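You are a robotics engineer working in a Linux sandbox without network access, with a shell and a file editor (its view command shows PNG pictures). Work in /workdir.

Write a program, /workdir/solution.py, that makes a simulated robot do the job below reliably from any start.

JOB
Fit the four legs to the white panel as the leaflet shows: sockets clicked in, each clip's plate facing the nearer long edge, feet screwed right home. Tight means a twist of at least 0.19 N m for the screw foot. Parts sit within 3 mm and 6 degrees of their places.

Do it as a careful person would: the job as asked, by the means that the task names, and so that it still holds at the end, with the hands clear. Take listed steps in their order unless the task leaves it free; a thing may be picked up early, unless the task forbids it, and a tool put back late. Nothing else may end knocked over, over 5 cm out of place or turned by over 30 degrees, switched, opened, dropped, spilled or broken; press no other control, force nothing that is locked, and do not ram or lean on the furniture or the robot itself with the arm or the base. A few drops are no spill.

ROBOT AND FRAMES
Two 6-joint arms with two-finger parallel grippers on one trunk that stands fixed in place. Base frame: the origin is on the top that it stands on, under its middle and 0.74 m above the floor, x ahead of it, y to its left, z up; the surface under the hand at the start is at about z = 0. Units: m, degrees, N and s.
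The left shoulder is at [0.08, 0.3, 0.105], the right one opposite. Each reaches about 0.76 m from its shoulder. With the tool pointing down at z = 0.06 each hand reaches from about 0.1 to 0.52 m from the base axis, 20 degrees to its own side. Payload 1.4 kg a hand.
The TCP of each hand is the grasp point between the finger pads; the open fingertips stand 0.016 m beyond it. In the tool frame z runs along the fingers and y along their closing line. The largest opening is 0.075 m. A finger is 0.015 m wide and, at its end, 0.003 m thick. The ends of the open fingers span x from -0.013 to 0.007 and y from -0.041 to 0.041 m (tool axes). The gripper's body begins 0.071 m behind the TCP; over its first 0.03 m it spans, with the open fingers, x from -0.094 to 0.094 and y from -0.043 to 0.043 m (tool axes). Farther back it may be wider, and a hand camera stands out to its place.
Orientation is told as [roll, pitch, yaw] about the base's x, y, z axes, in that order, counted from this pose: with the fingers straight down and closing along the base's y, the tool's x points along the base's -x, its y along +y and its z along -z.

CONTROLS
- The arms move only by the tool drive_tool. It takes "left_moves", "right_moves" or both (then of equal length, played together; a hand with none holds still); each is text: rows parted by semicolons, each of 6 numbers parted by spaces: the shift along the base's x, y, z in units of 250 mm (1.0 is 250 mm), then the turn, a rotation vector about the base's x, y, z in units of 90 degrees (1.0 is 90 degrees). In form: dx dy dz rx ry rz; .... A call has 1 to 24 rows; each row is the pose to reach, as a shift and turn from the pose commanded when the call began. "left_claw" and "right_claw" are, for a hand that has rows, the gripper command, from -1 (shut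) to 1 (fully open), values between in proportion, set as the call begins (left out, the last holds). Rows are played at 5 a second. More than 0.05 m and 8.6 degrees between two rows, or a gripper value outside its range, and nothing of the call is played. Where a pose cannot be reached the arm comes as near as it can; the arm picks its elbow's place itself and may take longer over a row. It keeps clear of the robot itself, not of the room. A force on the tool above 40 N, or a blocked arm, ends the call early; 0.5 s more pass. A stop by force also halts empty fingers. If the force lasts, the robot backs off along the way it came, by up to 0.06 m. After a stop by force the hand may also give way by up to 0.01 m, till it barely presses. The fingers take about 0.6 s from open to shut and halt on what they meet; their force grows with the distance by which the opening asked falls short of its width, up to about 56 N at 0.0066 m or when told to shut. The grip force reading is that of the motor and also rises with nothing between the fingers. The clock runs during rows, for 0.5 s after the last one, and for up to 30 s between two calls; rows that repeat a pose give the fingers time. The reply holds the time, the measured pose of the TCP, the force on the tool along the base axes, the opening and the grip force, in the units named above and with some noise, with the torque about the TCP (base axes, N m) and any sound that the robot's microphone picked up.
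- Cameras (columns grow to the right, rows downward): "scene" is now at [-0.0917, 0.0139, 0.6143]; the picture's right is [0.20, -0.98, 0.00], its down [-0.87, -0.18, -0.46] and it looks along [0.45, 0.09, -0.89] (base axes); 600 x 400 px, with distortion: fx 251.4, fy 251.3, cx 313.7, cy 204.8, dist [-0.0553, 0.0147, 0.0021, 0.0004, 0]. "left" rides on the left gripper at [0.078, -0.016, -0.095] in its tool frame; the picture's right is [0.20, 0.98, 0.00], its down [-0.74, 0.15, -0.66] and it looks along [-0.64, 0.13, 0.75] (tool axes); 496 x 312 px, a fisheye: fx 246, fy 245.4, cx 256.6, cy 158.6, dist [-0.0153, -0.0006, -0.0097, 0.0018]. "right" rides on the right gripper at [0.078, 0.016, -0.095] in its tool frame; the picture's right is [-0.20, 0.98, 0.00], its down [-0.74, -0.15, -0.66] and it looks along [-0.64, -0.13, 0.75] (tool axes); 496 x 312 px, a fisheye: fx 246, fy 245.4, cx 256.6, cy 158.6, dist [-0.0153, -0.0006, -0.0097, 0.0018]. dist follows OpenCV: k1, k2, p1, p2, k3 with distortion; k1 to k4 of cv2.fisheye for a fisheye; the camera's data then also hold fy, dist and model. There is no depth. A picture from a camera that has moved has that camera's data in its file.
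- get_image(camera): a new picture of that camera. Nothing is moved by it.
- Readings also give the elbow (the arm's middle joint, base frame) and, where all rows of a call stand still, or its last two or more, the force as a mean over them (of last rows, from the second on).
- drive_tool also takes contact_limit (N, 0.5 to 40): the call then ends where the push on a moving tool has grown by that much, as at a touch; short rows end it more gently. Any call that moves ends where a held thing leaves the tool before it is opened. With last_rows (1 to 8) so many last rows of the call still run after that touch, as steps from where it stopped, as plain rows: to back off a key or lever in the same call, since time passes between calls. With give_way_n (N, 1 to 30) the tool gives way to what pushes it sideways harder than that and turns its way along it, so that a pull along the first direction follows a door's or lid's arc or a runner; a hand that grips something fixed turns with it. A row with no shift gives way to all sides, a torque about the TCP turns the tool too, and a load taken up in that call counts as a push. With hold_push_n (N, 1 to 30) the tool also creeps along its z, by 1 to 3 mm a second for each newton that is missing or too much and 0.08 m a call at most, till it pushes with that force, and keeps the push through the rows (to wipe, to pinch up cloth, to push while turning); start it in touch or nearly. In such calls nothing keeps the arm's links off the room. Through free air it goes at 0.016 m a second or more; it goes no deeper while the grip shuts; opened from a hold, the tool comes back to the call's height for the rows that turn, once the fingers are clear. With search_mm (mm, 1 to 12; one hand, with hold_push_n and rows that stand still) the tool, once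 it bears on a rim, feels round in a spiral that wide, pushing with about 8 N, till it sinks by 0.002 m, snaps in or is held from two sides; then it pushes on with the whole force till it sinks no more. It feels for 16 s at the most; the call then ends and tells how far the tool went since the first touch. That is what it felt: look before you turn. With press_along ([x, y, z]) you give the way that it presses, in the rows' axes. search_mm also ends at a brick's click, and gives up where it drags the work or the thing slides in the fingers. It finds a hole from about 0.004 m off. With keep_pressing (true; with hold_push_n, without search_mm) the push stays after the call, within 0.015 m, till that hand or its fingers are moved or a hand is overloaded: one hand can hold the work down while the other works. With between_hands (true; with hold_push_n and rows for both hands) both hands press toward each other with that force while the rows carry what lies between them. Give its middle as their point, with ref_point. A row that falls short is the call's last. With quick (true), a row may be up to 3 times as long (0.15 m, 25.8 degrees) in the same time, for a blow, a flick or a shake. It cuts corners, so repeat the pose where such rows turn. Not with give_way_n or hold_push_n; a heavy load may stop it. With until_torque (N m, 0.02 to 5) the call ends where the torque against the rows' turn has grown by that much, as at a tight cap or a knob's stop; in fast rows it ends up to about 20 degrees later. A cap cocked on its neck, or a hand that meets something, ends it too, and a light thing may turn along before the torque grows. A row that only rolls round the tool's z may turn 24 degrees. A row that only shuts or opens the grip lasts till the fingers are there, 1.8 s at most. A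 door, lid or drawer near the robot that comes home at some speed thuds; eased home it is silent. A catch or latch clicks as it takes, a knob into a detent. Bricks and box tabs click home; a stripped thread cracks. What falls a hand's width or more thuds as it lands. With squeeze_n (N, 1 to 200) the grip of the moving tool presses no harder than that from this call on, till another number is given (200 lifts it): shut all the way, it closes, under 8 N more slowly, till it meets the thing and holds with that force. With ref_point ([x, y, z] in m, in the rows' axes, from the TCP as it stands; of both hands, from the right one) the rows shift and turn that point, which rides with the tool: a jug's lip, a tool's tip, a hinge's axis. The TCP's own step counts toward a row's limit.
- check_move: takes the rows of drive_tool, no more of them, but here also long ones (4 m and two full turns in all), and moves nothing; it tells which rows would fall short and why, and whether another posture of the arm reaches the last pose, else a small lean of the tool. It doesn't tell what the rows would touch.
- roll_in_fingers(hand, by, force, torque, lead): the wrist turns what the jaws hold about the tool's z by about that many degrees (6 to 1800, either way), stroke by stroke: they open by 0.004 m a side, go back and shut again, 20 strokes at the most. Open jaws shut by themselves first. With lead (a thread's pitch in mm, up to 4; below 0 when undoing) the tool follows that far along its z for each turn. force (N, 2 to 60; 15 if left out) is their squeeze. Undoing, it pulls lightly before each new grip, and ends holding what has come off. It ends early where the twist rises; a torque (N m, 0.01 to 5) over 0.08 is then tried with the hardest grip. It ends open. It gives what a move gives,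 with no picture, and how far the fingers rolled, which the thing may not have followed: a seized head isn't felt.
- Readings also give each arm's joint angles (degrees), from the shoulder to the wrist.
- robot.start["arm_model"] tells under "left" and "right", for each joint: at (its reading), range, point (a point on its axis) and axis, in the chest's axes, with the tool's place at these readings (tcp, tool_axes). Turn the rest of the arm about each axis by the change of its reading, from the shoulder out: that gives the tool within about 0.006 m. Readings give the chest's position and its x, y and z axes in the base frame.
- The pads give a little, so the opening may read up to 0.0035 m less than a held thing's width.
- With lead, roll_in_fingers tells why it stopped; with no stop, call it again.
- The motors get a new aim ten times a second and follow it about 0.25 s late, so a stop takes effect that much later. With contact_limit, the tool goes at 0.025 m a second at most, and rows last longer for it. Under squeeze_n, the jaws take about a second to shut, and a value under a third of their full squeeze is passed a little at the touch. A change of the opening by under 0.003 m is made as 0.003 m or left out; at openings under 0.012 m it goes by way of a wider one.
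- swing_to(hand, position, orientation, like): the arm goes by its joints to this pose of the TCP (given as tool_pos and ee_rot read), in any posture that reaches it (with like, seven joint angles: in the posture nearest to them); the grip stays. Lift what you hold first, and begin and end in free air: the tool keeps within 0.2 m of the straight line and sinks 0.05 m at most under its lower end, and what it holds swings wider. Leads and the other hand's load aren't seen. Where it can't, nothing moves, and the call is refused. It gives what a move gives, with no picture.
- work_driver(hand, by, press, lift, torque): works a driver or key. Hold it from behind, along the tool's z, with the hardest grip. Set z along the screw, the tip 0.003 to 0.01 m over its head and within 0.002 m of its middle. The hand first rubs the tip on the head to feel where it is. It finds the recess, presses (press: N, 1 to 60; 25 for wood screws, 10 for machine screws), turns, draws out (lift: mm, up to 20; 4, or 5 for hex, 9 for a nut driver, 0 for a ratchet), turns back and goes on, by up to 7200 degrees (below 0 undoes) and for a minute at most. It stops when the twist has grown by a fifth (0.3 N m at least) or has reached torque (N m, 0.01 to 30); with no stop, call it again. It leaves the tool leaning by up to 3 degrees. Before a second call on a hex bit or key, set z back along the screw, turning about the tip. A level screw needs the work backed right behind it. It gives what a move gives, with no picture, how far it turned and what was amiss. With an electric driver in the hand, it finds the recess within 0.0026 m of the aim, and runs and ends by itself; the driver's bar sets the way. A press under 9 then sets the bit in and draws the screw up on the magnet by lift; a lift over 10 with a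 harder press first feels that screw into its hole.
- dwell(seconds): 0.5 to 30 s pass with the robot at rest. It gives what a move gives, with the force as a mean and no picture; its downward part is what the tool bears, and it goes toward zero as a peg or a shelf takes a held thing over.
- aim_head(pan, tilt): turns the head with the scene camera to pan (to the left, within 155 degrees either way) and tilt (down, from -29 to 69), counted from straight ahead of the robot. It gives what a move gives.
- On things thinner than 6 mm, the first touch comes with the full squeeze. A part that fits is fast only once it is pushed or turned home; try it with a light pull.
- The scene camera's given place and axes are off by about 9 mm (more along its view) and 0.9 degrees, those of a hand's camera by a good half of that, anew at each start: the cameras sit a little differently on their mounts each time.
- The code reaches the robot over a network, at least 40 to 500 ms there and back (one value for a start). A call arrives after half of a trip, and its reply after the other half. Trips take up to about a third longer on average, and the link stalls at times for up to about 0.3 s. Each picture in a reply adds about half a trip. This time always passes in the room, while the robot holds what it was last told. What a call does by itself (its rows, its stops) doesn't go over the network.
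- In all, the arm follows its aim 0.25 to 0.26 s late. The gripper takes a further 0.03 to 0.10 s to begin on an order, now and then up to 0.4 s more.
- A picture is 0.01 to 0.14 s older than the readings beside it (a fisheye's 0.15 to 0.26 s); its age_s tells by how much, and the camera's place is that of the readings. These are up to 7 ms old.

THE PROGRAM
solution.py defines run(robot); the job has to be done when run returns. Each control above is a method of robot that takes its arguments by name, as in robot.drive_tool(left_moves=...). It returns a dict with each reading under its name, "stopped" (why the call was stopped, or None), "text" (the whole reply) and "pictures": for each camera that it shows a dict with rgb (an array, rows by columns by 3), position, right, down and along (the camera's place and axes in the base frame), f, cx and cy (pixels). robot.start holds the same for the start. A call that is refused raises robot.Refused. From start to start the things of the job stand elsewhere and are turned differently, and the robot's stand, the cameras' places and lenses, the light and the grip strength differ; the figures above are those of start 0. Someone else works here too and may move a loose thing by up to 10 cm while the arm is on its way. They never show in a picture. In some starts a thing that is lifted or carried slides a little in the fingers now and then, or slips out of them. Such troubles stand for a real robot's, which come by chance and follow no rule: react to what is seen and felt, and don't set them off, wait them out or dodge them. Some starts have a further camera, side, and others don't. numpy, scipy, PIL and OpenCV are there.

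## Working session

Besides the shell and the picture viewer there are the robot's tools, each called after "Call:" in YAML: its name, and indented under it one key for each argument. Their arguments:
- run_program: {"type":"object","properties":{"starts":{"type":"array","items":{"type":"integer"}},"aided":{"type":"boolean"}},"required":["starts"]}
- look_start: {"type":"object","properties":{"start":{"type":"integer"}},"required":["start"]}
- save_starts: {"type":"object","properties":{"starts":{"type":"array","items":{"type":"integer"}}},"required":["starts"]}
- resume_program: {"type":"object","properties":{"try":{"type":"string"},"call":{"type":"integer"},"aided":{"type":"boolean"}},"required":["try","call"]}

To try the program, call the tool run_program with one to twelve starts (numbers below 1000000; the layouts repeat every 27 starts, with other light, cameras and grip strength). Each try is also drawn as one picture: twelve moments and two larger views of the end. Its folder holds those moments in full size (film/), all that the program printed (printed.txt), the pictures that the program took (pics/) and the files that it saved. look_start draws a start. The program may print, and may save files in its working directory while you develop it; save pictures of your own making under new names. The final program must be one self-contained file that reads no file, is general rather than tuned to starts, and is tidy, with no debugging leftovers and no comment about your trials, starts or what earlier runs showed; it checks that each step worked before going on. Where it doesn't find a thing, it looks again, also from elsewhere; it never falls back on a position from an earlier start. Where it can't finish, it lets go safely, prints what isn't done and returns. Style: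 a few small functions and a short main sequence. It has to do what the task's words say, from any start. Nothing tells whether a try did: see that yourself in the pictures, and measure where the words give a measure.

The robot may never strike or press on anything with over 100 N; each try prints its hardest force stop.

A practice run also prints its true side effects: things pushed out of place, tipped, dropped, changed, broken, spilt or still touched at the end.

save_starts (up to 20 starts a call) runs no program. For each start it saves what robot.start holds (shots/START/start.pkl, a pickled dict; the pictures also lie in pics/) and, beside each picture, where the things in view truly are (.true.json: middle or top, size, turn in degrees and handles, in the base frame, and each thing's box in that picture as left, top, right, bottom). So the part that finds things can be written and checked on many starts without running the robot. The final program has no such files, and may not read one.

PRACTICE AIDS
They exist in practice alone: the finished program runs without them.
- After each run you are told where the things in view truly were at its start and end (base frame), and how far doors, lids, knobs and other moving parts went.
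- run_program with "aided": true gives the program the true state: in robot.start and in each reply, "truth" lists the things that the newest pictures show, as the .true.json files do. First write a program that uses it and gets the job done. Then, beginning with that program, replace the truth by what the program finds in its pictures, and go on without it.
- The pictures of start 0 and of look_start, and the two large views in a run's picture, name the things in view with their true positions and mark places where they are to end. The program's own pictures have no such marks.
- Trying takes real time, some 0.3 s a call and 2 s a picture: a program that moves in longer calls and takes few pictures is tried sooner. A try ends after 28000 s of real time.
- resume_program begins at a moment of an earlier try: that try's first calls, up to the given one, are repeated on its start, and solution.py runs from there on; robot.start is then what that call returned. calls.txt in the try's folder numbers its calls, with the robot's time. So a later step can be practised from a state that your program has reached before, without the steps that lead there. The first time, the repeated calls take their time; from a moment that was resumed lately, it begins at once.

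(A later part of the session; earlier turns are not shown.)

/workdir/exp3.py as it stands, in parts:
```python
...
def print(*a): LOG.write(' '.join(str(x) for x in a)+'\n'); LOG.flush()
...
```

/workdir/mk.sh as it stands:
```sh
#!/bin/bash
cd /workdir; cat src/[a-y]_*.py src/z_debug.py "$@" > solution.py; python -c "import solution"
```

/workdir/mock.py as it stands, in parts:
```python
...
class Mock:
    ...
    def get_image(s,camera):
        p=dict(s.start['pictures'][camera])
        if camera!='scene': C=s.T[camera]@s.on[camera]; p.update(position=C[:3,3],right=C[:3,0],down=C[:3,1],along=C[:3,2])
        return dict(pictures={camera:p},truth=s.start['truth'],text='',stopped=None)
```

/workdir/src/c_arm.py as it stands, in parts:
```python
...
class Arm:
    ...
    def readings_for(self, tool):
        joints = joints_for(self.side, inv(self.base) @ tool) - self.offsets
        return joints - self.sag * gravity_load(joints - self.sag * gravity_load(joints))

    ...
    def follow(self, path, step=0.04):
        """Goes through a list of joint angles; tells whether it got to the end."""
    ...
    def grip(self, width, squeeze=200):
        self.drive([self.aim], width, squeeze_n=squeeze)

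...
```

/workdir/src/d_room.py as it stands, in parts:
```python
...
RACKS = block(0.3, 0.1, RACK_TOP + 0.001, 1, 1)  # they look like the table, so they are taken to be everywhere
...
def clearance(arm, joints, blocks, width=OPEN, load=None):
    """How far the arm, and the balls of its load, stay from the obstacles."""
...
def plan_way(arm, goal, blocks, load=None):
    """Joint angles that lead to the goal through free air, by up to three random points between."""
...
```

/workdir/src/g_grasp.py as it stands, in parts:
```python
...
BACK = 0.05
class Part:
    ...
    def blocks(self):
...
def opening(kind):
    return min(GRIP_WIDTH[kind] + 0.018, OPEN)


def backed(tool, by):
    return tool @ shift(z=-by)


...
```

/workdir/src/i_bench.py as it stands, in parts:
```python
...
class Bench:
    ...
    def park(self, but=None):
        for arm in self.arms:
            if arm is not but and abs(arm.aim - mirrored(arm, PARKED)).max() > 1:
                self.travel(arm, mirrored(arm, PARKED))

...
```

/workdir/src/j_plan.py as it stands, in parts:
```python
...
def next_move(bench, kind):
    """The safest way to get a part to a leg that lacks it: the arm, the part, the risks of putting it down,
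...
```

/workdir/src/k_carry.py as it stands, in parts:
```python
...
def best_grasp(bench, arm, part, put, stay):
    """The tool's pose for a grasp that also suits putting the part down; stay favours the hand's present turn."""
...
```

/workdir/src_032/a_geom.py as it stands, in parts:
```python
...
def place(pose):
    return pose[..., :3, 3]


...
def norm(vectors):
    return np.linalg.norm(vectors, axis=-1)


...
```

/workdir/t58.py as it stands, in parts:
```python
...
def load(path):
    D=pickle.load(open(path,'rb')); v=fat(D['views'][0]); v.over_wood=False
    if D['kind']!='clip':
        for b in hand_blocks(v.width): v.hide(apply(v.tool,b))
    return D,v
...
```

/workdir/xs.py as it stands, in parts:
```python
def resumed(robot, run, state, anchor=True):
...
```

```bash
cd /workdir; cat src/k_carry.py src/l_fit.py
```

```text
# ---------------------------------------------------------------- picking up and putting down

def best_grasp(bench, arm, part, put, stay):
    """The tool's pose for a grasp that also suits putting the part down; stay favours the hand's present turn."""
    tools = (part.pose @ grasps(part.kind)).reshape(-1, 4, 4)
    risk = paired(part.kind, grasp_risks(arm, part.kind, part.pose, bench.blocks(arm, part)), put).ravel()
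    risk += stay * norm(turn_between(arm.tool, tools))
    if risk.min() == np.inf:
        raise Failed('a %s cannot be grasped' % part.kind)
    DEBUG('  grasp lean', LEANS[risk.argmin() // len(SPINS)], 'risk', risk.min(), arm.readings_for(tools[risk.argmin()]).round())
    return tools[risk.argmin()]


def home_in(bench, arm, part, put):
    """Nears a part in stages, finding it anew at each; gives the tool's pose for the grasp."""
    tool, views = best_grasp(bench, arm, part, put, 0), []
    for back in BACK, 0.04, 0.03:
        bench.travel(arm, arm.readings_for(backed(tool, back)))
        views.append(arm.look())
        pose, score = find_part(views, part.kind, part.middle, 0.005 if views[1:] else 0.02)
        DEBUG('  look', score, TRUE(Part(part.kind, pose), True))
        if score < 0.35:
            KEEP('lost', views, part)
            raise Failed('a %s is no longer where it was' % part.kind)
        part.pose = pose
        tool = best_grasp(bench, arm, part, put, 0.05 * len(views))
    KEEP('pick', views, part)
    return tool


def holds(arm, kind):
    return abs(arm.width - GRIP_WIDTH[kind]) < 0.004


def pick(bench, arm, part, put):
    bench.park(but=arm)
    arm.grip(opening(part.kind))
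    tool = home_in(bench, arm, part, put)
    if not (arm.slide_to(backed(tool, 0.03)) and arm.slide_to(tool, 0.01)):
        x, y, z = min(apply(arm.tool, finger_balls(arm.width)[:, :3]), key=lambda point: point[2])
        if abs(z - RACK_TOP) < 0.007:
            bench.fixed.append(block(x, y, RACK_TOP, radius=0.008))
        DEBUG('  met', x, y, z, arm.force)
        raise Failed('the fingers met something at a %s' % part.kind)
    arm.settle(tool, 0.001)
    before = MM(place(arm.tool) - place(tool))  # DEBUG
    arm.grip(0, 25 if part.kind == 'clip' else 200)
    DEBUG('  shut', before, MM(place(arm.tool) - place(tool)), MM(arm.width))
    if not holds(arm, part.kind):
        raise Failed('the fingers missed a %s' % part.kind)
    bench.loose.remove(part)
    if part.pose[2, 2] > np.cos(np.radians(4)):
        bench.vacated[part.kind].append(place(part.pose))
    arm.held = Part(part.kind, inv(arm.tool) @ part.pose)
    arm.held.pose[1, 3] -= arm.held.middle[1]
    arm.slide_to(shift(z=LIFT) @ arm.tool, 0.016)
    look_at_load(arm)


def look_at_load(arm):
    """Finds how the held part sits in the fingers; gives the view with that part ruled out."""
    kind, view = arm.held.kind, arm.look()
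    if not holds(arm, kind):
        raise Failed('a %s slipped from the fingers' % kind)
    view.over_wood = False
    pose, score = refine([view], kind, arm.tool @ arm.held.pose, [0.0025] * 3 + [2, 2, 2 * (kind == 'clip')])
    DEBUG('  load', score, MM(place(inv(view.tool) @ pose) - place(arm.held.pose)), turn_between(arm.held.pose, inv(view.tool) @ pose).round(1), MM(arm.width), TRUE(Part(kind, pose), True))
    KEEP('load', [view], Part(kind, view.tool @ arm.held.pose))
    arm.held.pose = inv(arm.tool) @ pose
    Part(kind, pose).hide_in(view)
    return view


def carry_over(bench, arm, targets, height, push=0):
    """Carries the held part to a height over the handiest of some poses; gives that pose, spun as suits the arm."""
    kind = arm.held.kind
    poses = np.concatenate([target @ turn(z=SPINS[:1] if kind == 'clip' else SPINS) for target in targets])
    tools = poses @ inv(arm.held.pose)
    risk = risks(arm, [tools, shift(z=height) @ tools], bench.blocks(arm), opening(kind), push, slack=2)
    goal = arm.readings_for(shift(z=height) @ tools[risk.argmin()])
    DEBUG('  carry risk', risk.min(), goal.round())
    if risk.min() == np.inf:
        raise Failed('a %s cannot be put down as it is held' % kind)
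    bench.travel(arm, goal)
    return poses[risk.argmin()]


def let_go(arm, lift):
    """Opens the fingers and lifts the hand; gives the part as it was left."""
    arm.push(0)
    part = Part(arm.held.kind, arm.tool @ arm.held.pose)
    arm.grip(opening(part.kind))
    arm.held, tool = None, arm.tool
    arm.slide_to(shift(z=0.012) @ tool, 0.007)
    arm.slide_to(shift(z=lift) @ tool, 0.02)
    return part


def set_down(bench, arm, spots):
    spot = carry_over(bench, arm, spots, LIFT)
    look_at_load(arm)
    tool = spot @ inv(arm.held.pose)
    if arm.slide_to(shift(z=0.008) @ tool):
        arm.slide_to(shift(z=-0.004) @ tool, 0.003)
    DEBUG('  down', MM(place(arm.tool) - place(tool)), arm.force)
    if place(arm.tool)[2] - place(tool)[2] > 0.012:
        raise Failed('a %s cannot be set down' % arm.held.kind)
    bench.loose.append(let_go(arm, LIFT))


# ---------------------------------------------------------------- fitting a part

UNDER = {'tube': 'socket', 'clip': 'tube', 'foot': 'tube'}
CAPTURE = {'socket': 0.0012, 'tube': 0.0013, 'clip': 0.0007, 'foot': 0.0016}  # how far off a part still goes in


def find_fitted(views, parts, kind, freedom, yaws=(0,)):
    """Refines the pose of one of a leg's parts, with those that hide it ruled out."""
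    views = [copy.copy(view) for view in views]
    for view in views:
        view.free, view.over_wood = view.free.copy(), False
        for other in parts.values():
            if other.kind != kind and (other.kind, kind) not in (('socket', 'clip'), ('tube', 'foot')):
                other.hide_in(view, 0.025 * (kind == 'clip' and other.kind == 'tube'))
    return max((refine(views, kind, parts[kind].pose @ turn(z=yaw), freedom) for yaw in yaws), key=lambda fit: fit[1])


def mouth_shift(bench, view, kind, leg):
    """How far from its expected place the view shows what the part goes into."""
    if kind == 'socket':
        expected, mouth = bench.panel, HOLES[leg]
        pose, score = refine([view], 'panel', expected, [0.002] * 3 + [0.4] * 3)
    else:
        expected, mouth = bench.hole(leg) @ shift(z=SEAT[UNDER[kind]]), [0, 0, HEIGHT[UNDER[kind]]]
        pose, score = find_fitted([view], bench.legs[leg], UNDER[kind], [0.0015] * 3 + [0.5, 0.5, 0])
        DEBUG('  under', TRUE(Part(UNDER[kind], pose), True))
    DEBUG('  mouth', score, MM((apply(pose, [mouth]) - apply(expected, [mouth]))[0]))
    return (apply(pose, [mouth]) - apply(expected, [mouth]))[0] * (score > 0.25)


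def held_end(arm):
    return place(arm.tool @ arm.held.pose)


def click_in(arm, mouth):
    """Presses the socket down harder and harder, unless it stands on the rim; tells whether it clicked home."""
    clicks = arm.clicks
    for force in 10, 18, 24, 30, PUSH, PUSH + 3:
        pushed = arm.push(force)
        DEBUG('    push', force, MM(held_end(arm) - mouth), arm.force)
        if arm.clicks > clicks or not pushed or force > 10 and held_end(arm)[2] > mouth[2] - 0.002:
            break
    arm.push(force / 2)
    arm.push(3)
    return arm.clicks > clicks


def feel_in(arm, seat):
    """Lowers the held part past the mouth. Where it lands on the rim, it is tried at the spot that is then the
    likeliest. Gives the seat as it was felt."""
    kind, spots = arm.held.kind, lattice(*[np.linspace(-0.006, 0.006, 41)] * 2, [0])
    odds, hover = (1 + (norm(spots) / 0.002) ** 2) ** -2, 0.005
    mouth = shift(z=ENTRY[kind]) @ seat
    for hop in range(1, 31):
        tool = shift(*spots[ndimage.gaussian_filter(odds.reshape(41, 41), 2.5).argmax()]) @ mouth @ inv(arm.held.pose)
        arm.slide_to(shift(z=hover) @ tool, 0.008)
        arm.settle(shift(z=hover) @ tool, 0.0006, 3)
        went = arm.slide_to(shift(z=-0.005 if kind == 'socket' else -0.01) @ tool, 0.003)
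        if kind == 'socket':
            went = click_in(arm, place(mouth))
        landed = held_end(arm) - place(mouth)
        DEBUG('   hop', MM(place(tool @ arm.held.pose) - place(mouth))[:2], went, MM(landed), arm.force)
        if went:
            return shift(*landed[:2]) @ seat
        odds *= 1 - 0.9 * np.exp(-(norm((spots - landed)[:, :2]) / CAPTURE[kind]) ** 4)
        hover = np.clip(landed[2] + 0.0035, 0.002, 0.012)
        arm.push(0)
        if hop % 5 == 0 or not holds(arm, kind):
            arm.slide_to(shift(z=0.015) @ tool)
            look_at_load(arm)
    raise Failed('a %s does not go into its place' % kind)


def lower(arm, tool):
    """Slides the held part down to its seat, easing off where it binds; gives the distance that is left."""
    for _ in range(3):
        if arm.slide_to(shift(z=0.003) @ tool, 0.008):
            arm.slide_to(shift(z=-0.003) @ tool, 0.003)
            break
        DEBUG('  binds', MM(place(arm.tool) - place(tool)), arm.force)
        arm.push(0)
        tool = shift(*(place(arm.tool) - place(tool))[:2]) @ tool
    DEBUG('  seated', MM(place(arm.tool) - place(tool)), arm.force)
    return place(arm.tool)[2] - place(tool)[2]


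def fit(bench, arm, leg):
    """Puts the held part onto a leg, and checks that it stays there."""
    kind = arm.held.kind
    seat = carry_over(bench, arm, [seat_of(bench, kind, leg)], ENTRY[kind] + OVER, PUSH * (kind == 'socket'))
    arm.slide_to(shift(z=ENTRY[kind] + 0.02) @ seat @ inv(arm.held.pose))
    view = look_at_load(arm)
    tool = feel_in(arm, shift(*mouth_shift(bench, view, kind, leg)) @ seat) @ inv(arm.held.pose)
    short = 0 if kind == 'socket' else lower(arm, tool)
    if short > (0.05 if kind == 'clip' else 0.005):  # a clip that is let go slides down the rest of its tube
        raise Failed('a %s sticks on the way to its place' % kind)
    let_go(arm, ENTRY[kind] + OVER - short)
    parts = dict(bench.legs[leg], **{kind: Part(kind, seat)})
    if kind != 'clip':  # a clip shows better from the side, when its foot is screwed in
        view = arm.look()
        pose, score = find_fitted([view], parts, kind, [0.0015] * 3 + [1, 1, 0])
        DEBUG('  fitted', score, MM(place(pose) - place(seat)), turn_between(seat, pose).round(1), TRUE(Part(kind, pose), True))
        KEEP('fitted%d' % leg, [view], parts[kind])
        if score < 0.3:
            raise Failed('a %s has not stayed in its place' % kind)
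    bench.legs[leg] = parts


def add_part(bench, kind):
    """Gets a part to a leg, setting it down on the way where one grasp will not do."""
    for _ in range(3):
        arm, part, put, leg, spot = next_move(bench, kind)
        pick(bench, arm, part, put)
        if spot is None:
            return fit(bench, arm, leg)
        set_down(bench, arm, [spot])
    raise Failed('no %s can be got to its place' % kind)
```

```bash
cd /workdir; cat src/m_screw.py src/y_main.py src/z_debug.py xs.py; cat t58.py t61.py
```

```text
# ---------------------------------------------------------------- screwing a foot home

HOME = 0.0775  # the lower end of a foot that is home, over the panel
THREAD = 1150  # degrees that run a foot down, with some to spare
TIGHT = 0.19 + 0.06  # as the wrist feels it, with its own friction


class Twister:
    """A hand at a leg's foot. The tube stands loose in its socket, and only friction keeps it from turning along:
    pressing down is enough to run the foot in, and for the last twist the tube is also wedged over toward the clip's
    plate. Wedged over the other way, it takes the clip along."""

    def __init__(self, bench, leg):
        self.hole, self.parts = bench.hole(leg), bench.legs[leg]
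        self.angle = self.give = self.yaw = 0
        entry = np.searchsorted(LEANS, np.maximum(LEANS, 15))  # an upright hand cannot rise far near the shoulder
        choices = []
        for arm in bench.arms:
            blocks = bench.blocks(arm, self.parts['foot'])
            entering, turning, *wedging = (grasp_risks(arm, 'foot', self.foot(0, tilt), blocks, lift, 0, push) for
                                           tilt, lift, push in ((0, 0.035, 0), (0, 0, 18), (7, 0, 27), (-6, 0, 10)))
            for half in 3, 4, 5, 6:
                risk = np.max([entering[entry], ndimage.maximum_filter1d(turning, 2 * half + 1, mode='wrap'),
                               *ndimage.maximum_filter1d(wedging, 5, mode='wrap')], 0) + 24 / half
                choices.append((risk.min(), arm, 10 * half, *np.unravel_index(risk.argmin(), risk.shape)))
        risk, self.arm, self.half, lean, spin = min(choices, key=lambda choice: choice[0])
        if risk == np.inf:
            raise Failed('a foot cannot be turned')
        self.grasp = grasps('foot')[lean, spin]
        self.above = shift(z=0.035) @ self.foot(0) @ grasps('foot')[entry[lean], spin]
        DEBUG('screw leg', leg, 'risk', risk - 240 / self.half, self.arm.side, 'half', self.half, 'lean', LEANS[lean], self.arm.readings_for(self.foot(0) @ self.grasp).round())

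    def foot(self, angles, tilt=0):
        """The foot's pose with the tube tipped over its lower edge, toward the clip's plate."""
        edge = turn(z=self.yaw) @ shift(0.016 * np.sign(tilt), 0, SEAT['tube'])
        return self.hole @ edge @ turn(y=tilt) @ inv(edge) @ shift(z=HOME - 0.0015) @ turn(z=angles)

    def go(self, end, push=0, tilt=0, step=0.04):
        """Turns the hand about the leg, pressing on the foot."""
        feet = self.foot(np.linspace(self.angle, end, 2 + int(abs(end - self.angle) / 10))[1:], tilt)
        joints, self.angle = self.arm.readings_for(feet @ self.grasp), end
        force, moment = [[3 * (tilt > 0), 0, -push], [0, max(0.1 * tilt - 0.2, 0), 0]] @ (self.hole @ turn(z=self.yaw))[:3, :3].T
        if not self.arm.follow(joints + self.give + self.arm.lead(joints, place(feet @ shift(z=0.031)), force, moment), step):
            raise Failed('the hand was stopped while it turned a foot')

    def twist(self):
        """The twist that the hand feels about the foot."""
        cap = place(self.arm.tool @ inv(self.grasp) @ shift(z=0.031))
        return (self.arm.torque + np.cross(place(self.arm.tool) - cap, self.arm.force))[2]

    def stroke(self, angles, push, tilt=0):
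        """Grips the foot and turns it through some angles; gives the twist at each after the first."""
        arm, start, end = self.arm, angles[0], angles[-1]
        self.go(start)
        arm.settle(self.foot(start) @ self.grasp, 0.0015, 2)
        arm.grip(0)
        if not holds(arm, 'foot'):
            raise Failed('the fingers missed a foot')
        self.go(start, 0.85 * push if tilt else push, step=0.015)
        if tilt:
            self.give = arm.joints - arm.readings_for(self.foot(start) @ self.grasp)
            self.go(start, push, tilt, 0.005)
        twists = []
        for angle in angles[1:]:
            self.go(angle, push, tilt)
            twists.append(self.twist())
        DEBUG('   stroke', start, end, push, tilt, np.round(twists, 2), arm.force, MM(place(arm.tool) - place(self.foot(end, tilt) @ self.grasp)), LEG(self, True) if tilt else '')
        if tilt:
            self.go(end, 0.9 * push, step=0.01)
        self.give = 0
        self.go(end, 2, step=0.015)
        arm.grip(opening('foot'))
        return twists

    def tighten(self, tilt):
        """A long stroke to the thread's end and a short one that tries it; gives the twist that the foot stood."""
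        if np.mean(self.stroke(np.linspace(22, -22, 5), 25, tilt)[1:]) < 0.15:
            return 0
        return max(self.stroke([6, -3, -7], 27, tilt + 1))

    def find_clip(self):
        """Looks from both sides how far the clip's plate faces askew."""
        views = []
        for angle in sorted([-self.half, self.half], key=lambda angle: abs(angle - self.angle)):
            self.go(angle)
            views.append(self.arm.look())
        pose, score = find_fitted(views, self.parts, 'clip', [0.0015] * 3 + [1, 1, 6], range(-18, 13, 6))
        if score < 0.3:
            pose, score = find_fitted(views, self.parts, 'clip', [0.0015] * 3 + [1, 1, 6], range(-177, 180, 6))
        DEBUG('  clip', score, yaw_of(inv(self.hole) @ pose), MM(place(pose) - place(self.parts['clip'].pose)), LEG(self))
        KEEP('clip', views, Part('clip', pose))
        if score < 0.25:
            raise Failed('a clip is not to be seen on its leg')
        self.yaw = yaw_of(inv(self.hole) @ pose)


def screw_home(bench, leg):
    """Runs a foot down, tightens it, and turns the clip to face the edge."""
    hand = Twister(bench, leg)
    arm, half = hand.arm, hand.half
    bench.park(but=arm)
    arm.grip(opening('foot'))
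    bench.travel(arm, arm.readings_for(hand.above))
    if not arm.slide_to(hand.foot(0) @ hand.grasp):
        raise Failed('the fingers met something at a foot')
    for tilt in 6, 6.5, 7, 7.5:
        if bench.thread_left[leg] is None:
            break
        while bench.thread_left[leg] > 0:
            hand.stroke([half, -half], 18)
            bench.thread_left[leg] -= 2 * half - 7
        twist = hand.tighten(tilt)
        bench.thread_left[leg] = None if twist > TIGHT else 0 if twist else 200
    if bench.thread_left[leg] is not None:
        raise Failed('a foot does not come tight')
    hand.parts['foot'].pose = hand.hole @ shift(z=HOME)
    hand.find_clip()
    for tilt in -5.5, -5.7, -5.9, -6.1, -6.3, -6.5:
        if abs(hand.yaw) > 3:
            hand.stroke(np.clip([0.5 * hand.yaw, -0.5 * hand.yaw], -20, 20), 10, tilt)
            hand.find_clip()
    hand.go(0)
    arm.slide_to(hand.above)
    if abs(hand.yaw) > 5:
        raise Failed('a clip stays askew')


# ---------------------------------------------------------------- the job

def free_hands(bench):
    """After a mishap: lifts the hands, and sets down what they hold."""
    for arm in bench.arms:
        if arm.held and holds(arm, arm.held.kind):
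            arm.push(0)
            kind, ends = arm.held.kind, held_end(arm) - apply(bench.panel, HOLES)
            on_leg = norm(ends[:, :2]).min() < 0.03
            arm.slide_to(shift(z=max(SEAT[kind] + ENTRY[kind] + OVER - ends[0, 2], 0) if on_leg else 0.01) @ arm.tool)
            set_down(bench, arm, free_spots(bench, kind))
        elif abs(arm.aim - mirrored(arm, PARKED)).max() > 1:
            arm.follow([arm.joints], 0.01)
            arm.grip(min(arm.width + 0.018, OPEN) if arm.width < 0.048 else OPEN)
            arm.held = None
            arm.slide_to(shift(z=0.03) @ arm.tool)


def attempt(bench, step, *what):
    """Does a step; where it goes wrong, the table is looked over and it is begun anew."""
    for tries in range(5):
        try:
            if tries:
                free_hands(bench)
                bench.survey()
            return step(bench, *what)
        except (Failed, bench.robot.Refused) as trouble:
            DEBUG('FAILED', trouble)
            if tries == 4:
                raise


def work(bench):
    for kind in KINDS:
        while any(kind not in leg for leg in bench.legs):
            attempt(bench, add_part, kind)
            CHECK(bench)
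            for leg in range(4):
                if 'foot' in bench.legs[leg] and bench.thread_left[leg] is not None:
                    attempt(bench, screw_home, leg)
                    CHECK(bench)
    bench.park()


def run(robot):
    bench = Bench(Spy(robot))
    try:
        bench.calibrate()
        bench.survey()
        CHECK(bench)
        work(bench)
    except (Failed, robot.Refused) as trouble:
        print('Not finished:', trouble)


import pickle, time
np.set_printoptions(precision=4, suppress=True, linewidth=200)
_LOG = []; SPY = []
KIND = {'leg socket': 'socket', 'leg tube': 'tube', 'plinth clip': 'clip', 'screw foot': 'foot'}
def DEBUG(*a, sep=' '):
    if not _LOG: _LOG.append(open('log.txt', 'w'))
    _LOG[0].write(('%d ' % SPY[0].calls if SPY else '') + sep.join(('%.4g' % x if isinstance(x, (float, np.floating)) else str(x)) for x in a) + '\n'); _LOG[0].flush()
def DUMP(name, thing):
    pickle.dump(thing, open(name + '.pkl', 'wb'))
def slim(v): return dict(v.__dict__, rgb=None, free=None)
class Spy:
    """counts calls and keeps the newest truth"""
    def __init__(s, robot): s.r = robot; s.start = robot.start; s.Refused = robot.Refused; s.truth = []; s.last = []; s.calls = 0; s.pics = 0; s.note(robot.start); SPY[:] = [s]
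    def note(s, r):
        for t in r.get('truth') or []:
            s.truth = [u for u in s.truth if not (u['name'] == t['name'] and norm(np.subtract(u['centre'], t['centre'])) < 0.03)] + [t]
        s.last = r.get('truth') or s.last
    def __getattr__(s, k):
        def f(**a):
            if s.calls > 3600: raise RuntimeError('too many calls')
            s.calls += 1; r = getattr(s.r, k)(**a); s.note(r)
            heard = [l for l in r['text'].split('\n') if l.startswith('heard')]
            heard += [l[:150] for l in r['text'].split('\n') if 'out of reach' in l]
            if r['stopped'] or heard: DEBUG('!!', k, r['stopped'] or '', *heard)
            return r
        return f
_TR = []
def TRACE(arm, rows):
    if not _TR: _TR.append(open('trace.txt', 'w'))
    _TR[0].write(' '.join('%.4f' % v for v in [SPY[0].calls, arm.sign, rows, bool(arm.reply['stopped']), arm.width, *arm.aim, *arm.joints, *arm.force, *arm.torque, *place(arm.tool)]) + '\n'); _TR[0].flush()
def MM(x): return np.round(np.asarray(x) * 1000, 1)
def TRUE(part, newest=False):
    c = place(part.pose @ shift(0.0065 * (part.kind == 'clip'), 0, HEIGHT[part.kind] / 2)); tilt = np.degrees(np.arccos(min(1, part.pose[2, 2])))
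    out = '%s tilt %.0f' % (c.round(3), tilt) + (' yaw %.1f' % yaw_of(part.pose) if part.kind == 'clip' else '')
    ts = [t for t in (SPY[0].last if newest else SPY[0].truth) if t['name'] in KIND and (not newest or KIND[t['name']] == part.kind)] if SPY else []
    if not ts: return out
    t = min(ts, key=lambda t: norm(t['centre'] - c) + 0.03 * (KIND[t['name']] != part.kind))
    return out + ' | %s off %s tilt %d yaw %d' % (KIND[t['name']] if KIND[t['name']] != part.kind else 'ok', MM(c - t['centre']).round().astype(int), t['tilt'], (t['yaw'] + (90 if part.kind == 'clip' else 180)) % 360 - 180 + (0 if part.kind != 'clip' else 0) if part.kind != 'clip' else (t['yaw'] + 90) % 360 - 180)
def state_of(bench):
    return dict({k: v for k, v in bench.__dict__.items() if k not in ('robot', 'arms', 'loose', 'legs')}, loose=[(p.kind, p.pose) for p in bench.loose], legs=[{k: p.pose for k, p in leg.items()} for leg in bench.legs],
                arms=[{k: v for k, v in a.__dict__.items() if k not in ('robot', 'reply', 'held')} for a in bench.arms], calls=SPY[0].calls if SPY else 0)
def SURVEYED(bench, views): DUMP('survey_%d' % SPY[0].calls, dict(state_of(bench), views=[slim(v) for v in views], truth=SPY[0].truth))
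def CHECK(bench):
    bench.arms[0].drive([bench.arms[0].aim]); DEBUG('CHECKPOINT'); DUMP('state_%d' % SPY[0].calls, state_of(bench))
SHOTS = []
def KEEP(tag, views, part):
    SHOTS.append(dict(tag=tag, call=SPY[0].calls, views=[slim(v) for v in views], kind=part.kind, pose=part.pose, truth=SPY[0].last)); DUMP('shot_%d_%s' % (SPY[0].calls, tag), SHOTS.pop())
def restore(bench, st):
    bench.__dict__.update({k: v for k, v in st.items() if k not in ('arms', 'loose', 'legs', 'calls', 'views', 'truth')})
    bench.loose = [Part(*p) for p in st['loose']]; bench.legs = [{k: Part(k, p) for k, p in leg.items()} for leg in st['legs']]
    for a, d in zip(bench.arms, st['arms']): a.__dict__.update(d)
    if SPY: SPY[0].calls = st['calls']
    return bench
def LEG(hand, snap=False):
    if snap and SPY[0].last: SPY[0].get_image(camera=hand.arm.side)
    out = {}
    for t in SPY[0].last:
        if t['name'] in KIND and norm((t['centre'] - place(hand.hole))[:2]) < 0.03: out[KIND[t['name']]] = t
    s = ' '.join('%s %.0f/%d' % (k[0], (t['yaw'] + 270 * (k == 'clip') - yaw_of(hand.hole) * (k == 'clip') + 180) % 360 - 180, t['tilt']) for k, t in sorted(out.items()))
    if 'foot' in out and 'tube' in out: s += ' z %.3f rel %d' % (out['foot']['centre'][2], (out['foot']['yaw'] - out['tube']['yaw']) % 360)
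    return s

def resumed(robot, run, state, anchor=True):
    import os
    here = os.getcwd().split('_start')[-1].split('_')[0]
    spy = Spy(robot); spy.start = dict(spy.start, pictures=pickle.load(open('/workdir/shots/0/start.pkl', 'rb'))['pictures'])
    bench = restore(Bench(spy), pickle.load(open('/workdir/runs/%s_start%s/state_%d.pkl' % (run, here, state), 'rb')))
    if int(run) <= 38:
        import glob
        D = pickle.load(open(sorted(glob.glob('/workdir/runs/%s_start%s/survey_*.pkl' % (run, here)))[0], 'rb'))
        for arm in bench.arms:
            V = [d for d in D['views'] if (d['on_tool'][1, 3] < 0) == (arm.side == 'left')]
            Rs = [(given_pose(d['lens']) @ inv(d['on_tool']))[:3, :3] for d in V]
            x = np.linalg.lstsq(np.vstack([np.c_[R, np.eye(3)] for R in Rs]), np.concatenate([R @ place(d['on_tool']) for R, d in zip(Rs, V)]), rcond=None)[0]
            M = V[0]['on_tool'].copy(); M[:3, 3] = x[:3]
            arm.mount = M @ arm.mount; arm.base = shift(*x[3:]) @ arm.base
    for arm in bench.arms:
        r = arm.read(SPY[0].start)
        if anchor and abs(arm.joints - arm.aim).max() > 2:
            arm.read(arm.robot.swing_to(hand=arm.side, position=list(r[arm.side + '_tool_pos']), orientation=list(r[arm.side + '_ee_rot'])), anew=True)
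    return bench
def guarded(f):
    def run(robot):
        import traceback
        try: f(robot)
        except Exception as e: DEBUG('CRASH', traceback.format_exc()[-900:]); print('CRASH', repr(e))
    return run
from off import *
import glob, time, sys
S.DEBUG=lambda *a,**k:None
def load(path):
    D=pickle.load(open(path,'rb')); v=fat(D['views'][0]); v.over_wood=False
    if D['kind']!='clip':
        for b in hand_blocks(v.width): v.hide(apply(v.tool,b))
    return D,v
pairs={k:[] for k in KINDS}
for d in sorted(glob.glob('runs/038_start*')):
    fs=sorted(glob.glob(d+'/shot_*_[lp][oi][ac][dk].pkl'),key=lambda p:int(p.split('shot_')[1].split('_')[0]))
    for a,b,c in zip(fs,fs[1:],fs[2:]):
        if 'pick' in a and 'load' in b and 'load' in c: pairs[pickle.load(open(b,'rb'))['kind']].append((b,c))
def FR(k,s=1): return np.array([0.002]*3+[2,2,2*(k=='clip')])*s
def tight(v,k,P): return refine([v],k,P,FR(k),(2,2,1.5))
def plain(v,k,P): return refine([v],k,P,FR(k,1.2))
def coarse(v,k,P,n=3,margin=0.06):
    sl=lattice(np.arange(-.008,.0081,.001),[0],np.arange(-.008,.0081,.001))@v.tool[:3,:3].T
    g=[]
    for a in (-9,-6,-3,0,3,6,9):
        Q=v.tool@shift(z=0.008)@turn(y=a)@shift(z=-0.008)@inv(v.tool)@P
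        s=contrast([v],k,Q,sl,1)-0.02*(norm(sl)/0.005)**2-0.01*(a/5)**2; g.append((s.max(),shift(*sl[s.argmax()])@Q))
    g.sort(key=lambda t:-t[0])
    keep=tight(v,k,P); best=max((tight(v,k,Q) for _,Q in g[:n]),key=lambda f:f[1])
    return best if best[1]>keep[1]+margin else keep
def err(k,A,B): return norm(place(A)-place(B))*1000
base_channel=S.channel_of
if __name__=='__main__':
 for k in sys.argv[1:]:
  for free in ((1,) if k=='clip' else (0,1)):
    refs=[]
    for b,c in pairs[k]:
        S.channel_of=base_channel
        D,v=load(b); P,s=(coarse if k=='clip' else plain)(v,k,D['pose']); E,w=load(c); R=w.pose@inv(v.pose)@P; refs.append((w,R,s,c))
    if free: S.channel_of=lambda v,k:None
    for f in plain,tight,coarse:
        out=[f(w,k,R) for w,R,*_ in refs]; e=np.array([err(k,o[0],r[1]) for o,r in zip(out,refs)])
        print(k,'free' if free else 'pol',f.__name__,'unmoved',np.percentile(e,[50,75,90,100]).round(1),'score',np.percentile([o[1] for o in out],[0,10,50]).round(2),[(r[3][14:-9].replace('/shot_',':'),float(round(x,1))) for r,x in zip(refs,e) if x>1.8 and f is coarse])
        if f is tight: continue
        rng=np.random.default_rng(0); e=[]
        for w,R,*_ in refs:
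            M=shift(z=0.008)@shift(*rng.normal(size=3)*[.002,0,.003])@turn(y=rng.normal()*3)@shift(z=-0.008)
            e.append(err(k,f(w,k,w.tool@M@inv(w.tool)@R)[0],R))
        print('      slipped',np.percentile(e,[50,75,90,100]).round(1))
from t60 import *
import glob
def raw(view,z):
    rgb, seen = from_above(view, z)
    blue, red = (rgb[..., BLUE] + 4) / (rgb[..., RED] + 4), rgb[..., RED]
    blue = blue / np.percentile(blue[seen & TABLE], 25)
    return blue, red / np.median(red[seen & TABLE & (blue < 1.15)]), seen
rules={'old':lambda b,r:(b>1.25)&(r<0.5),'a':lambda b,r:(r<0.5),'b':lambda b,r:(r<0.5)&(b>1.1),'c':lambda b,r:(r<0.35+0.6*(b-1).clip(0,0.3)),'d':lambda b,r:(r<0.42+0.6*(b-1).clip(0,0.3))}
res={k:[] for k in rules}; cnt={k:[] for k in rules}
fs=[sorted(glob.glob(d+'/survey_*.pkl'),key=lambda p:int(p.split('_')[-1][:-4]))[:1] for d in sorted(glob.glob('runs/03[2-8]_start*'))]
for f in sum(fs,[]):
    D=pickle.load(open(f,'rb'))
    if D['calls']>200: continue
    V=[sview(d) for d in D['views']]; R=[raw(v,0.035) for v in V]
    open_cells = TABLE & (gaps(map_points(0.01), panel_blocks(D['panel']) + STANDS).reshape(TABLE.shape) > 0.008)&(MAP[...,0]<0.55)
    for k,rule in rules.items():
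        black=sum(rule(b,r)&s for b,r,s in R); wood=sum(~rule(b,r)&(b<1.25)&s for b,r,s in R); white=sum(~rule(b,r)&(b>=1.25)&~((b>1.55)&(r<1.1))&s for b,r,s in R)
        share=cv2.GaussianBlur(np.float32(black/(black+2*wood+white+0.5)),(0,0),2)
        cnt[k].append(len(peaks(share,0.3,open_cells)))
        for t in D['truth']:
            if KIND.get(t['name'],'clip')!='clip' and t['centre'][2]<0.06: res[k].append((share[norm(MAP-t['centre'][:2])<0.03].max(),KIND[t['name']],f[5:17]))
for k in rules: print(k,len(res[k]),'peaks',np.percentile(cnt[k],[50,100]),[(float(round(a,2)),b,c) for a,b,c in sorted(res[k])[:5]])
```

```bash
cd /workdir; cat t62.py lg.sh sm.sh tr.py off.py; ./lg.sh 038_start206 1960 2010; python t62.py 038_start206 foot | tail -20; ls runs/038_start206 | head -30; sed -n 1975,1986p runs/038_start206/calls.txt | cut -c1-250
```

```text
import pickle,glob,sys,numpy as np
run,name=sys.argv[1],sys.argv[2]
fs=sorted(glob.glob(f'runs/{run}/shot_*.pkl')+glob.glob(f'runs/{run}/survey_*.pkl'),key=lambda p:int(p.split('/')[-1].split('_')[1].split('.')[0]))
seen={}
for f in fs:
    for t in pickle.load(open(f,'rb'))['truth']:
        if name in t['name'] and t['centre'][2]<0.05:
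            k=(tuple(np.round(t['centre'],3).tolist()),t['tilt']); seen.setdefault(k,[]).append(f.split('/')[-1][:-4])
for k,v in seen.items(): print(k,v[0],'..',v[-1])
#!/bin/bash
# lg.sh run_start from to
awk -v a=$2 -v b=$3 '/^[0-9]/{c=$1} c>=a&&c<=b' runs/$1/log.txt | grep -v "${4:-^   \| site \| grasp lean}" | cut -c1-${5:-170}
#!/bin/bash
# compact summary of a run
for d in runs/$1_start*; do echo "== ${d#*start}: $(awk '/ move /{printf "%s%s%s", (n?":"n" ":" "), substr($3,1,1), ($5=="None"?">":$5); n=0} / hop /{n++} /screw leg/{printf "%s S%s", (n?":"n:""), $4; n=0} /FAILED/{$2=""; printf " [%s]", $0} /!!/&&!/heard/{printf " !%s", $1}' $d/log.txt | cut -c1-900)"; done
import numpy as np, sys
np.set_printoptions(precision=2,suppress=True,linewidth=220,formatter={'float':lambda x:'%6.2f'%x})
T=np.loadtxt(f'runs/{sys.argv[1]}/trace.txt'); a,b=int(sys.argv[2]),int(sys.argv[3])
for p,r in zip(T,T[1:]):
    if a<=r[0]<=b: print(int(r[0]),int(r[2]),'dq',r[11:17]-p[11:17],'lead',r[5:11]-r[11:17],'F',r[17:20].round().astype(int),'p',' '.join('%.1f'%x for x in r[23:26]*1000),'S'*int(r[3]))
import solution as S, numpy as np, pickle, tools, cv2
from solution import *
S.DEBUG=print
def fat(d):
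    v=View(d['lens'],d['pose']); v.__dict__.update({k:x for k,x in d.items() if k not in('rgb','free')}); return v
class R0:
    start=tools.load(0)
def arm_of(side): return Arm(R0,side)
def data(run):
    D=pickle.load(open(f'runs/{run}/data.pkl','rb')); A={}
    for h,c in D['cal'].items():
        a=A[h]=arm_of(h); a.offsets,a.sag,a.base,a.mount=c
    D['arms']=A
    for k in('close','survey'):
        D[k]=[A[d['who']].locate(fat(d)) if d['who'] in A else fat(d) for d in D[k]]
    return D
def crop(v,c,r=55,s=2,im=None):
    u=v.project([c])[0]; im=v.lens['rgb'] if im is None else im
    M=np.array([[s,0,s*(r-u[0])],[0,s,s*(r-u[1])]]); return cv2.warpAffine(im,M,(2*r*s,2*r*s),flags=cv2.INTER_CUBIC), (lambda uv: uv*s+M[:,2])
def gam(im,g=0.55): return np.uint8(255*(im/255.)**g)
def tilt_of(P): return np.degrees(np.arccos(np.clip(P[2,2],-1,1)))
def centre_of(kind,P): return apply(P,[[0.0065*(kind=='clip'),0,HEIGHT[kind]/2]])[0]
def drawfit(v,kind,P,r=55,s=2):
    im,f=crop(v,centre_of(kind,P),r,s); im=gam(im,0.7)
    pts=outline_in(v,kind,P)[0]
    for u in f(v.project(apply(P,pts))): cv2.circle(im,tuple(np.int32(u.round())),1,(255,0,0),-1)
    return im
def groups(D):
    G={}
    for v in D['close']: G.setdefault(tuple(v.truth['centre']),[]).append(v)
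    return [(KIND[g[0].truth['name']],g[0].truth,g) for g in G.values()]
1964    stroke 6 -7 27 7 [0.25 0.28] [-1.7  0.2 23.5] [ -5.3   2.2 -13.3] c 2/5 f 121/7 s -75/1 t -106/7 z 0.115 rel 227
1973   clip 0.3669 0.3261 [-0.1  0.2  1.9] c 1/0 f 119/0 s -75/0 t -108/0 z 0.114 rel 227
1979 CHECKPOINT
1979 move foot leg None risk 5.766 right [ 0.1599 -0.249   0.0227] [ 0.13 -0.06  0.  ]
1984   look 0.08523 [ 0.17  -0.271  0.033] tilt 0 | ok off [-15  32  14] tilt 58 yaw -150
1984 FAILED a foot is no longer where it was
((0.43, -0.176, 0.019), 0) survey_153 .. shot_1803_pick
((0.424, -0.34, 0.019), 0) survey_153 .. shot_1631_pick
((0.148, -0.085, 0.019), 0) survey_153 .. shot_1463_pick
((0.154, -0.248, 0.019), 0) survey_153 .. shot_1973_clip
((0.185, -0.303, 0.019), 58) shot_1984_lost .. survey_2349
((0.156, -0.251, 0.019), 0) survey_2067 .. survey_2349
calls.txt
film
film.png
log.txt
pics
printed.txt
shot_1023_load.pkl
shot_1070_load.pkl
shot_1115_load.pkl
shot_1121_load.pkl
shot_1232_pick.pkl
shot_1243_load.pkl
shot_1248_load.pkl
shot_1293_load.pkl
shot_1366_pick.pkl
shot_1378_load.pkl
shot_1381_load.pkl
shot_1408_pick.pkl
shot_1417_load.pkl
shot_1422_load.pkl
shot_1463_pick.pkl
shot_1473_load.pkl
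shot_1477_load.pkl
shot_1500_fitted1.pkl
shot_1614_clip.pkl
shot_1631_pick.pkl
shot_1641_load.pkl
shot_1646_load.pkl
shot_165_pick.pkl
shot_1668_fitted2.pkl
1975 2884.4 s drive_tool
1976 2885.5 s drive_tool
1977 2886.6 s drive_tool
1978 2887.8 s drive_tool
1979 2888.9 s drive_tool
1980 2893.9 s drive_tool
1981 2895.1 s drive_tool
1982 2897.5 s drive_tool
1983 2898.7 s drive_tool
1984 2899.1 s get_image
1985 2900.4 s drive_tool
1986 2901.8 s drive_tool
```

```bash
cd /workdir; cat runs/038_start206/printed.txt | head -20; ./lg.sh 038_start206 1800 1990 'stroke' | tail -12; ./lg.sh 038_start55 600 880 'hop\|push\|look\|grasp\|site\|load\|mouth\|under' | cut -c1-150; python t62.py 038_start55 foot; grep -h "FAILED" runs/03[2-8]_start*/log.txt | cut -d' ' -f2- | sort | uniq -c | sort -rn
```

```text
Not finished: no foot can be got to its place
1825   mouth 0.5044 [-0.8  0.2  1.2]
1835    hop [ 0. -0.] True [ -0.2  -0.8 -11.7] [-0.4 -0.3 -2.5]
1839   seated [-0.5 -0.1 -0.3] [0.7 0.6 4.5]
1847   fitted 0.7595 [-0.6  0.5  0.8] [-0.3  0.8  0. ] [0.408 0.    0.124] tilt 1 | ok off [3 0 1] tilt 0 yaw 52
1848 CHECKPOINT
1848 screw leg 0 risk 1.557 left half 60 lean 30 [-40.  22.  78.  50.   2.   0.]
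1973   clip 0.3669 0.3261 [-0.1  0.2  1.9] c 1/0 f 119/0 s -75/0 t -108/0 z 0.114 rel 227
1979 CHECKPOINT
1979 move foot leg None risk 5.766 right [ 0.1599 -0.249   0.0227] [ 0.13 -0.06  0.  ]
1981   grasp lean 0 risk 2.396 [ 16. -23. 141.  65.  -0.  28.]
1984   look 0.08523 [ 0.17  -0.271  0.033] tilt 0 | ok off [-15  32  14] tilt 58 yaw -150
1984 FAILED a foot is no longer where it was
644   binds [ 0.3  0.2 37.1] [ 0.4 -0.3 13. ]
646   binds [-0.1  0.  37.8] [0.1 0.1 5.2]
648   binds [ 0.   0.2 37.7] [-0.7 -1.8  6.5]
649   seated [ 0.   0.  37.9] [-0.4 -0.6  0.3]
657 CHECKPOINT
657 move clip leg 2 risk 2.179 left [ 0.2211 -0.0424  0.0366] direct
673   shut [-0.   0.9  0.2] [ 0.3  1.7 -2.1] 39.5
678   carry risk 1.351 [-54.  -9. 101.  75. -14. -44.]
698   binds [ 0.4  0.1 38.1] [ 0.5 -0.1  6.7]
700   binds [ 0. -0. 38.] [-0.1 -0.4  7.2]
702   binds [-0.   0.2 38.2] [-0.6 -1.   7.9]
703   seated [ 0.   0.  38.5] [-0.7 -0.6 -0.6]
711 CHECKPOINT
711 move clip leg None risk 5.32 right [ 0.2406 -0.2     0.0401] [ 0.2213 -0.0432  0.0258]
728   shut [ 0.2  0.1 -0.8] [ 0.1 -0.  -0.7] 40.1
733   carry risk 0.0231 [ 57.   1. 110.  53.  -1.  -2.]
744   down [-0.  -0.1  1.5] [ 0.2 -0.8  7.1]
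750 move clip leg 0 risk 2.155 left [ 0.2212 -0.0434  0.0364] direct
769   shut [-0.  -0.  -0.5] [ 0.2 -0.4 -0.2] 40.1
774   carry risk 1.669 [-33.  17.  73.  80.  -8. -37.]
794   binds [-0.1 -0.3 38.5] [ 0.6 -1.6  3.6]
796   binds [ 0.1 -0.3 38.2] [ 0.3 -0.2  3.9]
805   seated [ 0.1  0.1 -0.1] [ 0.7 -0.2  6.5]
815 CHECKPOINT
815 move clip leg None risk 7.217 left [ 0.2217 -0.1199  0.0363] [ 0.2213 -0.0432  0.0258]
835   shut [-0.1 -0.2 -0.4] [-0.1 -0.9  1.4] 39.5
840   carry risk 0.02759 [-65.  18.  89.  58.   3.   7.]
851   down [ 0.5  0.2 -0.4] [0.  0.7 5.7]
857 move clip leg 3 risk 2.994 left [ 0.2218 -0.043   0.0348] direct
872   shut [ 0.4  0.3 -0.8] [ 0.7  0.5 -0.9] 39.7
877   carry risk 1.64 [ -3. -31. 115.  80.  -8. -25.]
((0.178, 0.029, 0.019), 0) survey_149 .. survey_2781
((0.505, -0.023, 0.019), 0) survey_149 .. shot_2165_pick
((0.408, -0.22, 0.019), 0) survey_149 .. shot_1916_pick
((0.099, -0.091, 0.019), 0) survey_149 .. shot_1717_pick
((0.078, -0.002, 0.019), 58) shot_867_pick .. shot_2787_lost
((0.117, 0.01, 0.024), 47) survey_1265 .. survey_2781
      8 FAILED the hand was stopped while it turned a foot
      8 FAILED a clip does not go into its place
      7 FAILED the fingers met something at a socket
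      6 FAILED no foot can be got to its place
      5 FAILED no tube can be got to its place
      5 FAILED no clip can be got to its place
      5 FAILED a socket is no longer where it was
      5 FAILED a pose is out of the right arm's reach
      4 FAILED a pose is out of the left arm's reach
      4 FAILED a foot is no longer where it was
      4 FAILED a clip cannot be put down as it is held
      3 FAILED the fingers met something at a tube
      3 FAILED a clip sticks on the way to its place
      2 FAILED no socket can be got to its place
      2 FAILED a tube does not go into its place
      1 FAILED the fingers met something at a foot
      1 FAILED a tube sticks on the way to its place
      1 FAILED a clip is no longer where it was
```

```bash
cd /workdir; cat > t63.py <<'E'
import pickle,glob,sys,numpy as np
# all loose things that moved between observations without being picked
for d in sorted(glob.glob('runs/03[2-8]_start*')):
    fs=sorted(glob.glob(d+'/shot_*.pkl')+glob.glob(d+'/survey_*.pkl'),key=lambda p:int(p.split('/')[-1].split('_')[1].split('.')[0]))
    if not fs: continue
    s=[f for f in fs if 'survey' in f]
    if not s: continue
    D=pickle.load(open(s[0],'rb'))
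    if D['calls']>200: continue
    first=D['truth']; out=[]
    for f in fs:
        if 'survey' in f: continue
        for t in pickle.load(open(f,'rb'))['truth']:
            c=np.array(t['centre'])
            if t['name'] in('leg socket','leg tube','plinth clip','screw foot') and c[2]<{'leg tube':.05,'leg socket':0.03,'plinth clip':.04,'screw foot':.022}[t['name']] and np.abs(c-D['panel'][:3,3])[:2].__gt__([.12,.15]).any():
                if all(u['name']!=t['name'] or np.linalg.norm(c-u['centre'])>0.008 for u in first+out):
                    out.append(t); print(d[5:],f.split('/')[-1][5:-4],t['name'],c.round(3),t['tilt'])
E
python t63.py
```

```text
032_start12 806_lost plinth clip [ 0.051 -0.124  0.009] 0
032_start17 609_pick plinth clip [ 0.106 -0.007  0.009] 0
032_start17 803_pick plinth clip [ 0.12  -0.002  0.009] 0
032_start17 837_pick plinth clip [ 0.106 -0.008  0.027] 0
032_start17 939_pick plinth clip [0.13  0.053 0.009] 0
032_start5 674_pick plinth clip [ 0.108 -0.106  0.009] 0
032_start5 1022_pick plinth clip [0.104 0.081 0.009] 0
038_start112 1047_pick plinth clip [ 0.261 -0.143  0.035] 0
038_start112 1239_pick plinth clip [ 0.256 -0.12   0.035] 0
038_start174 1375_pick leg tube [0.202 0.639 0.048] 0
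038_start206 823_pick plinth clip [ 0.269 -0.152  0.035] 0
038_start206 1984_lost screw foot [ 0.185 -0.303  0.019] 58
038_start267 1358_pick plinth clip [ 0.342 -0.261  0.035] 0
038_start267 1539_pick plinth clip [ 0.269 -0.153  0.035] 0
038_start27 783_pick plinth clip [ 0.265 -0.103  0.035] 0
038_start27 910_pick plinth clip [ 0.266 -0.178  0.035] 0
038_start27 1296_pick plinth clip [ 0.281 -0.182  0.039] 9
038_start27 1675_pick plinth clip [ 0.28  -0.2    0.038] 7
038_start55 867_pick screw foot [ 0.078 -0.002  0.019] 58
038_start55 1276_pick plinth clip [ 0.214 -0.038  0.035] 0
038_start83 1055_pick plinth clip [ 0.142 -0.085  0.009] 0
038_start83 1366_pick plinth clip [ 0.143 -0.072  0.009] 0
```

```bash
cd /workdir; cat > x20.py <<'E'
@guarded
def run(robot):
    bench = resumed(robot, '038', 1979)
    R = bench.robot
    def feet(tag):
        r = R.get_image(camera='scene')
        print(tag, [(np.round(t['centre'], 3).tolist(), t['tilt']) for t in r['truth'] if 'foot' in t['name'] and t['centre'][2] < 0.05], [place(a.tool).round(3).tolist() for a in bench.arms])
    R.aim_head(pan=-35, tilt=62)
    feet('start')
    arm, part, put, leg, spot = next_move(bench, 'foot')
    bench.park(but=arm); feet('parked')
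    arm.grip(opening('foot'))
    tool = best_grasp(bench, arm, part, put, 0)
    way = plan_way(arm, arm.readings_for(backed(tool, BACK)), bench.blocks(arm) + [RACKS])
    corners = np.vstack([arm.aim, way])
    for a, b in zip(corners, corners[1:]):
        for q in np.linspace(a, b, 6)[1:]:
            arm.follow([q]); feet('%.3f' % clearance(arm, q[None], part.blocks())[0])
E
./mk.sh xs.py x20.py
```

```text
(no output)
```

Call:
resume_program:
  try: "038_start206"
  call: 1979
  aided: true

```text
start 206: the program ran to its end; ended at 2908 s after 15 calls; force stops 0; side effects: none; picture: runs/043_start206/film.png
truly, at the start (base frame, m): leg tube middle [0.476, 0.363, 0.048], turned 44.0 degrees; plinth clip middle [0.259, -0.145, 0.035], turned -90.0 degrees; leg tube middle [0.073, 0.506, 0.048], turned -152.0 degrees; plinth clip middle [0.262, -0.221, 0.035], turned -88.0 degrees; leg tube middle [0.514, 0.519, 0.048], turned -113.0 degrees; plinth clip middle [0.261, -0.294, 0.035], turned -93.0 degrees; leg tube middle [0.411, 0.464, 0.048], turned 156.0 degrees; plinth clip middle [0.259, -0.37, 0.035], turned -90.0 degrees; leg socket middle [0.196, 0.331, 0.02], turned 39.0 degrees; screw foot middle [0.43, -0.176, 0.019], turned 26.0 degrees; leg socket middle [0.205, 0.417, 0.022], turned -118.0 degrees; screw foot middle [0.424, -0.34, 0.019], turned 76.0 degrees; leg socket middle [0.265, 0.495, 0.034], turned -90.0 degrees; screw foot middle [0.148, -0.085, 0.019], turned 98.0 degrees; screw foot middle [0.154, -0.248, 0.019], turned -148.0 degrees; leaflet middle [0.642, 0.066, 0.133], turned -72.0 degrees
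truly, at the end (base frame, m): leg tube middle [0.265, 0.0, 0.071], turned 48.0 degrees; plinth clip middle [0.26, 0.2, 0.055], turned -84.0 degrees; leg tube middle [0.265, 0.2, 0.071], turned 94.0 degrees; plinth clip middle [0.258, 0.0, 0.055], turned -91.0 degrees; leg tube middle [0.405, 0.0, 0.07], turned -108.0 degrees; plinth clip middle [0.411, 0.2, 0.055], turned 90.0 degrees; leg tube middle [0.405, 0.2, 0.071], turned 164.0 degrees; plinth clip middle [0.411, 0.0, 0.055], turned 91.0 degrees; leg socket middle [0.405, 0.0, 0.026], turned -75.0 degrees; screw foot middle [0.405, 0.0, 0.114], turned 119.0 degrees; leg socket middle [0.265, 0.0, 0.026], turned 86.0 degrees; screw foot middle [0.265, 0.0, 0.114], turned -152.0 degrees; leg socket middle [0.265, 0.2, 0.026], turned -164.0 degrees; screw foot middle [0.405, 0.2, 0.114], turned -141.0 degrees; leg socket middle [0.405, 0.2, 0.026], turned -12.0 degrees; screw foot middle [0.185, -0.303, 0.019], turned -150.0 degrees
start [([0.154, -0.248, 0.019], 0)] [[0.404, 0.003, 0.172], [0.191, -0.457, 0.213]]
parked [([0.154, -0.248, 0.019], 0)] [[0.186, 0.452, 0.215], [0.191, -0.457, 0.213]]
0.064 [([0.154, -0.248, 0.019], 0)] [[0.186, 0.452, 0.215], [0.213, -0.413, 0.188]]
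0.057 [([0.154, -0.248, 0.019], 0)] [[0.186, 0.452, 0.215], [0.222, -0.365, 0.164]]
0.052 [([0.154, -0.248, 0.019], 0)] [[0.186, 0.452, 0.215], [0.215, -0.319, 0.14]]
0.040 [([0.154, -0.248, 0.019], 0)] [[0.186, 0.452, 0.215], [0.196, -0.278, 0.118]]
0.014 [([0.185, -0.303, 0.019], 58)] [[0.186, 0.452, 0.215], [0.165, -0.249, 0.098]]
```

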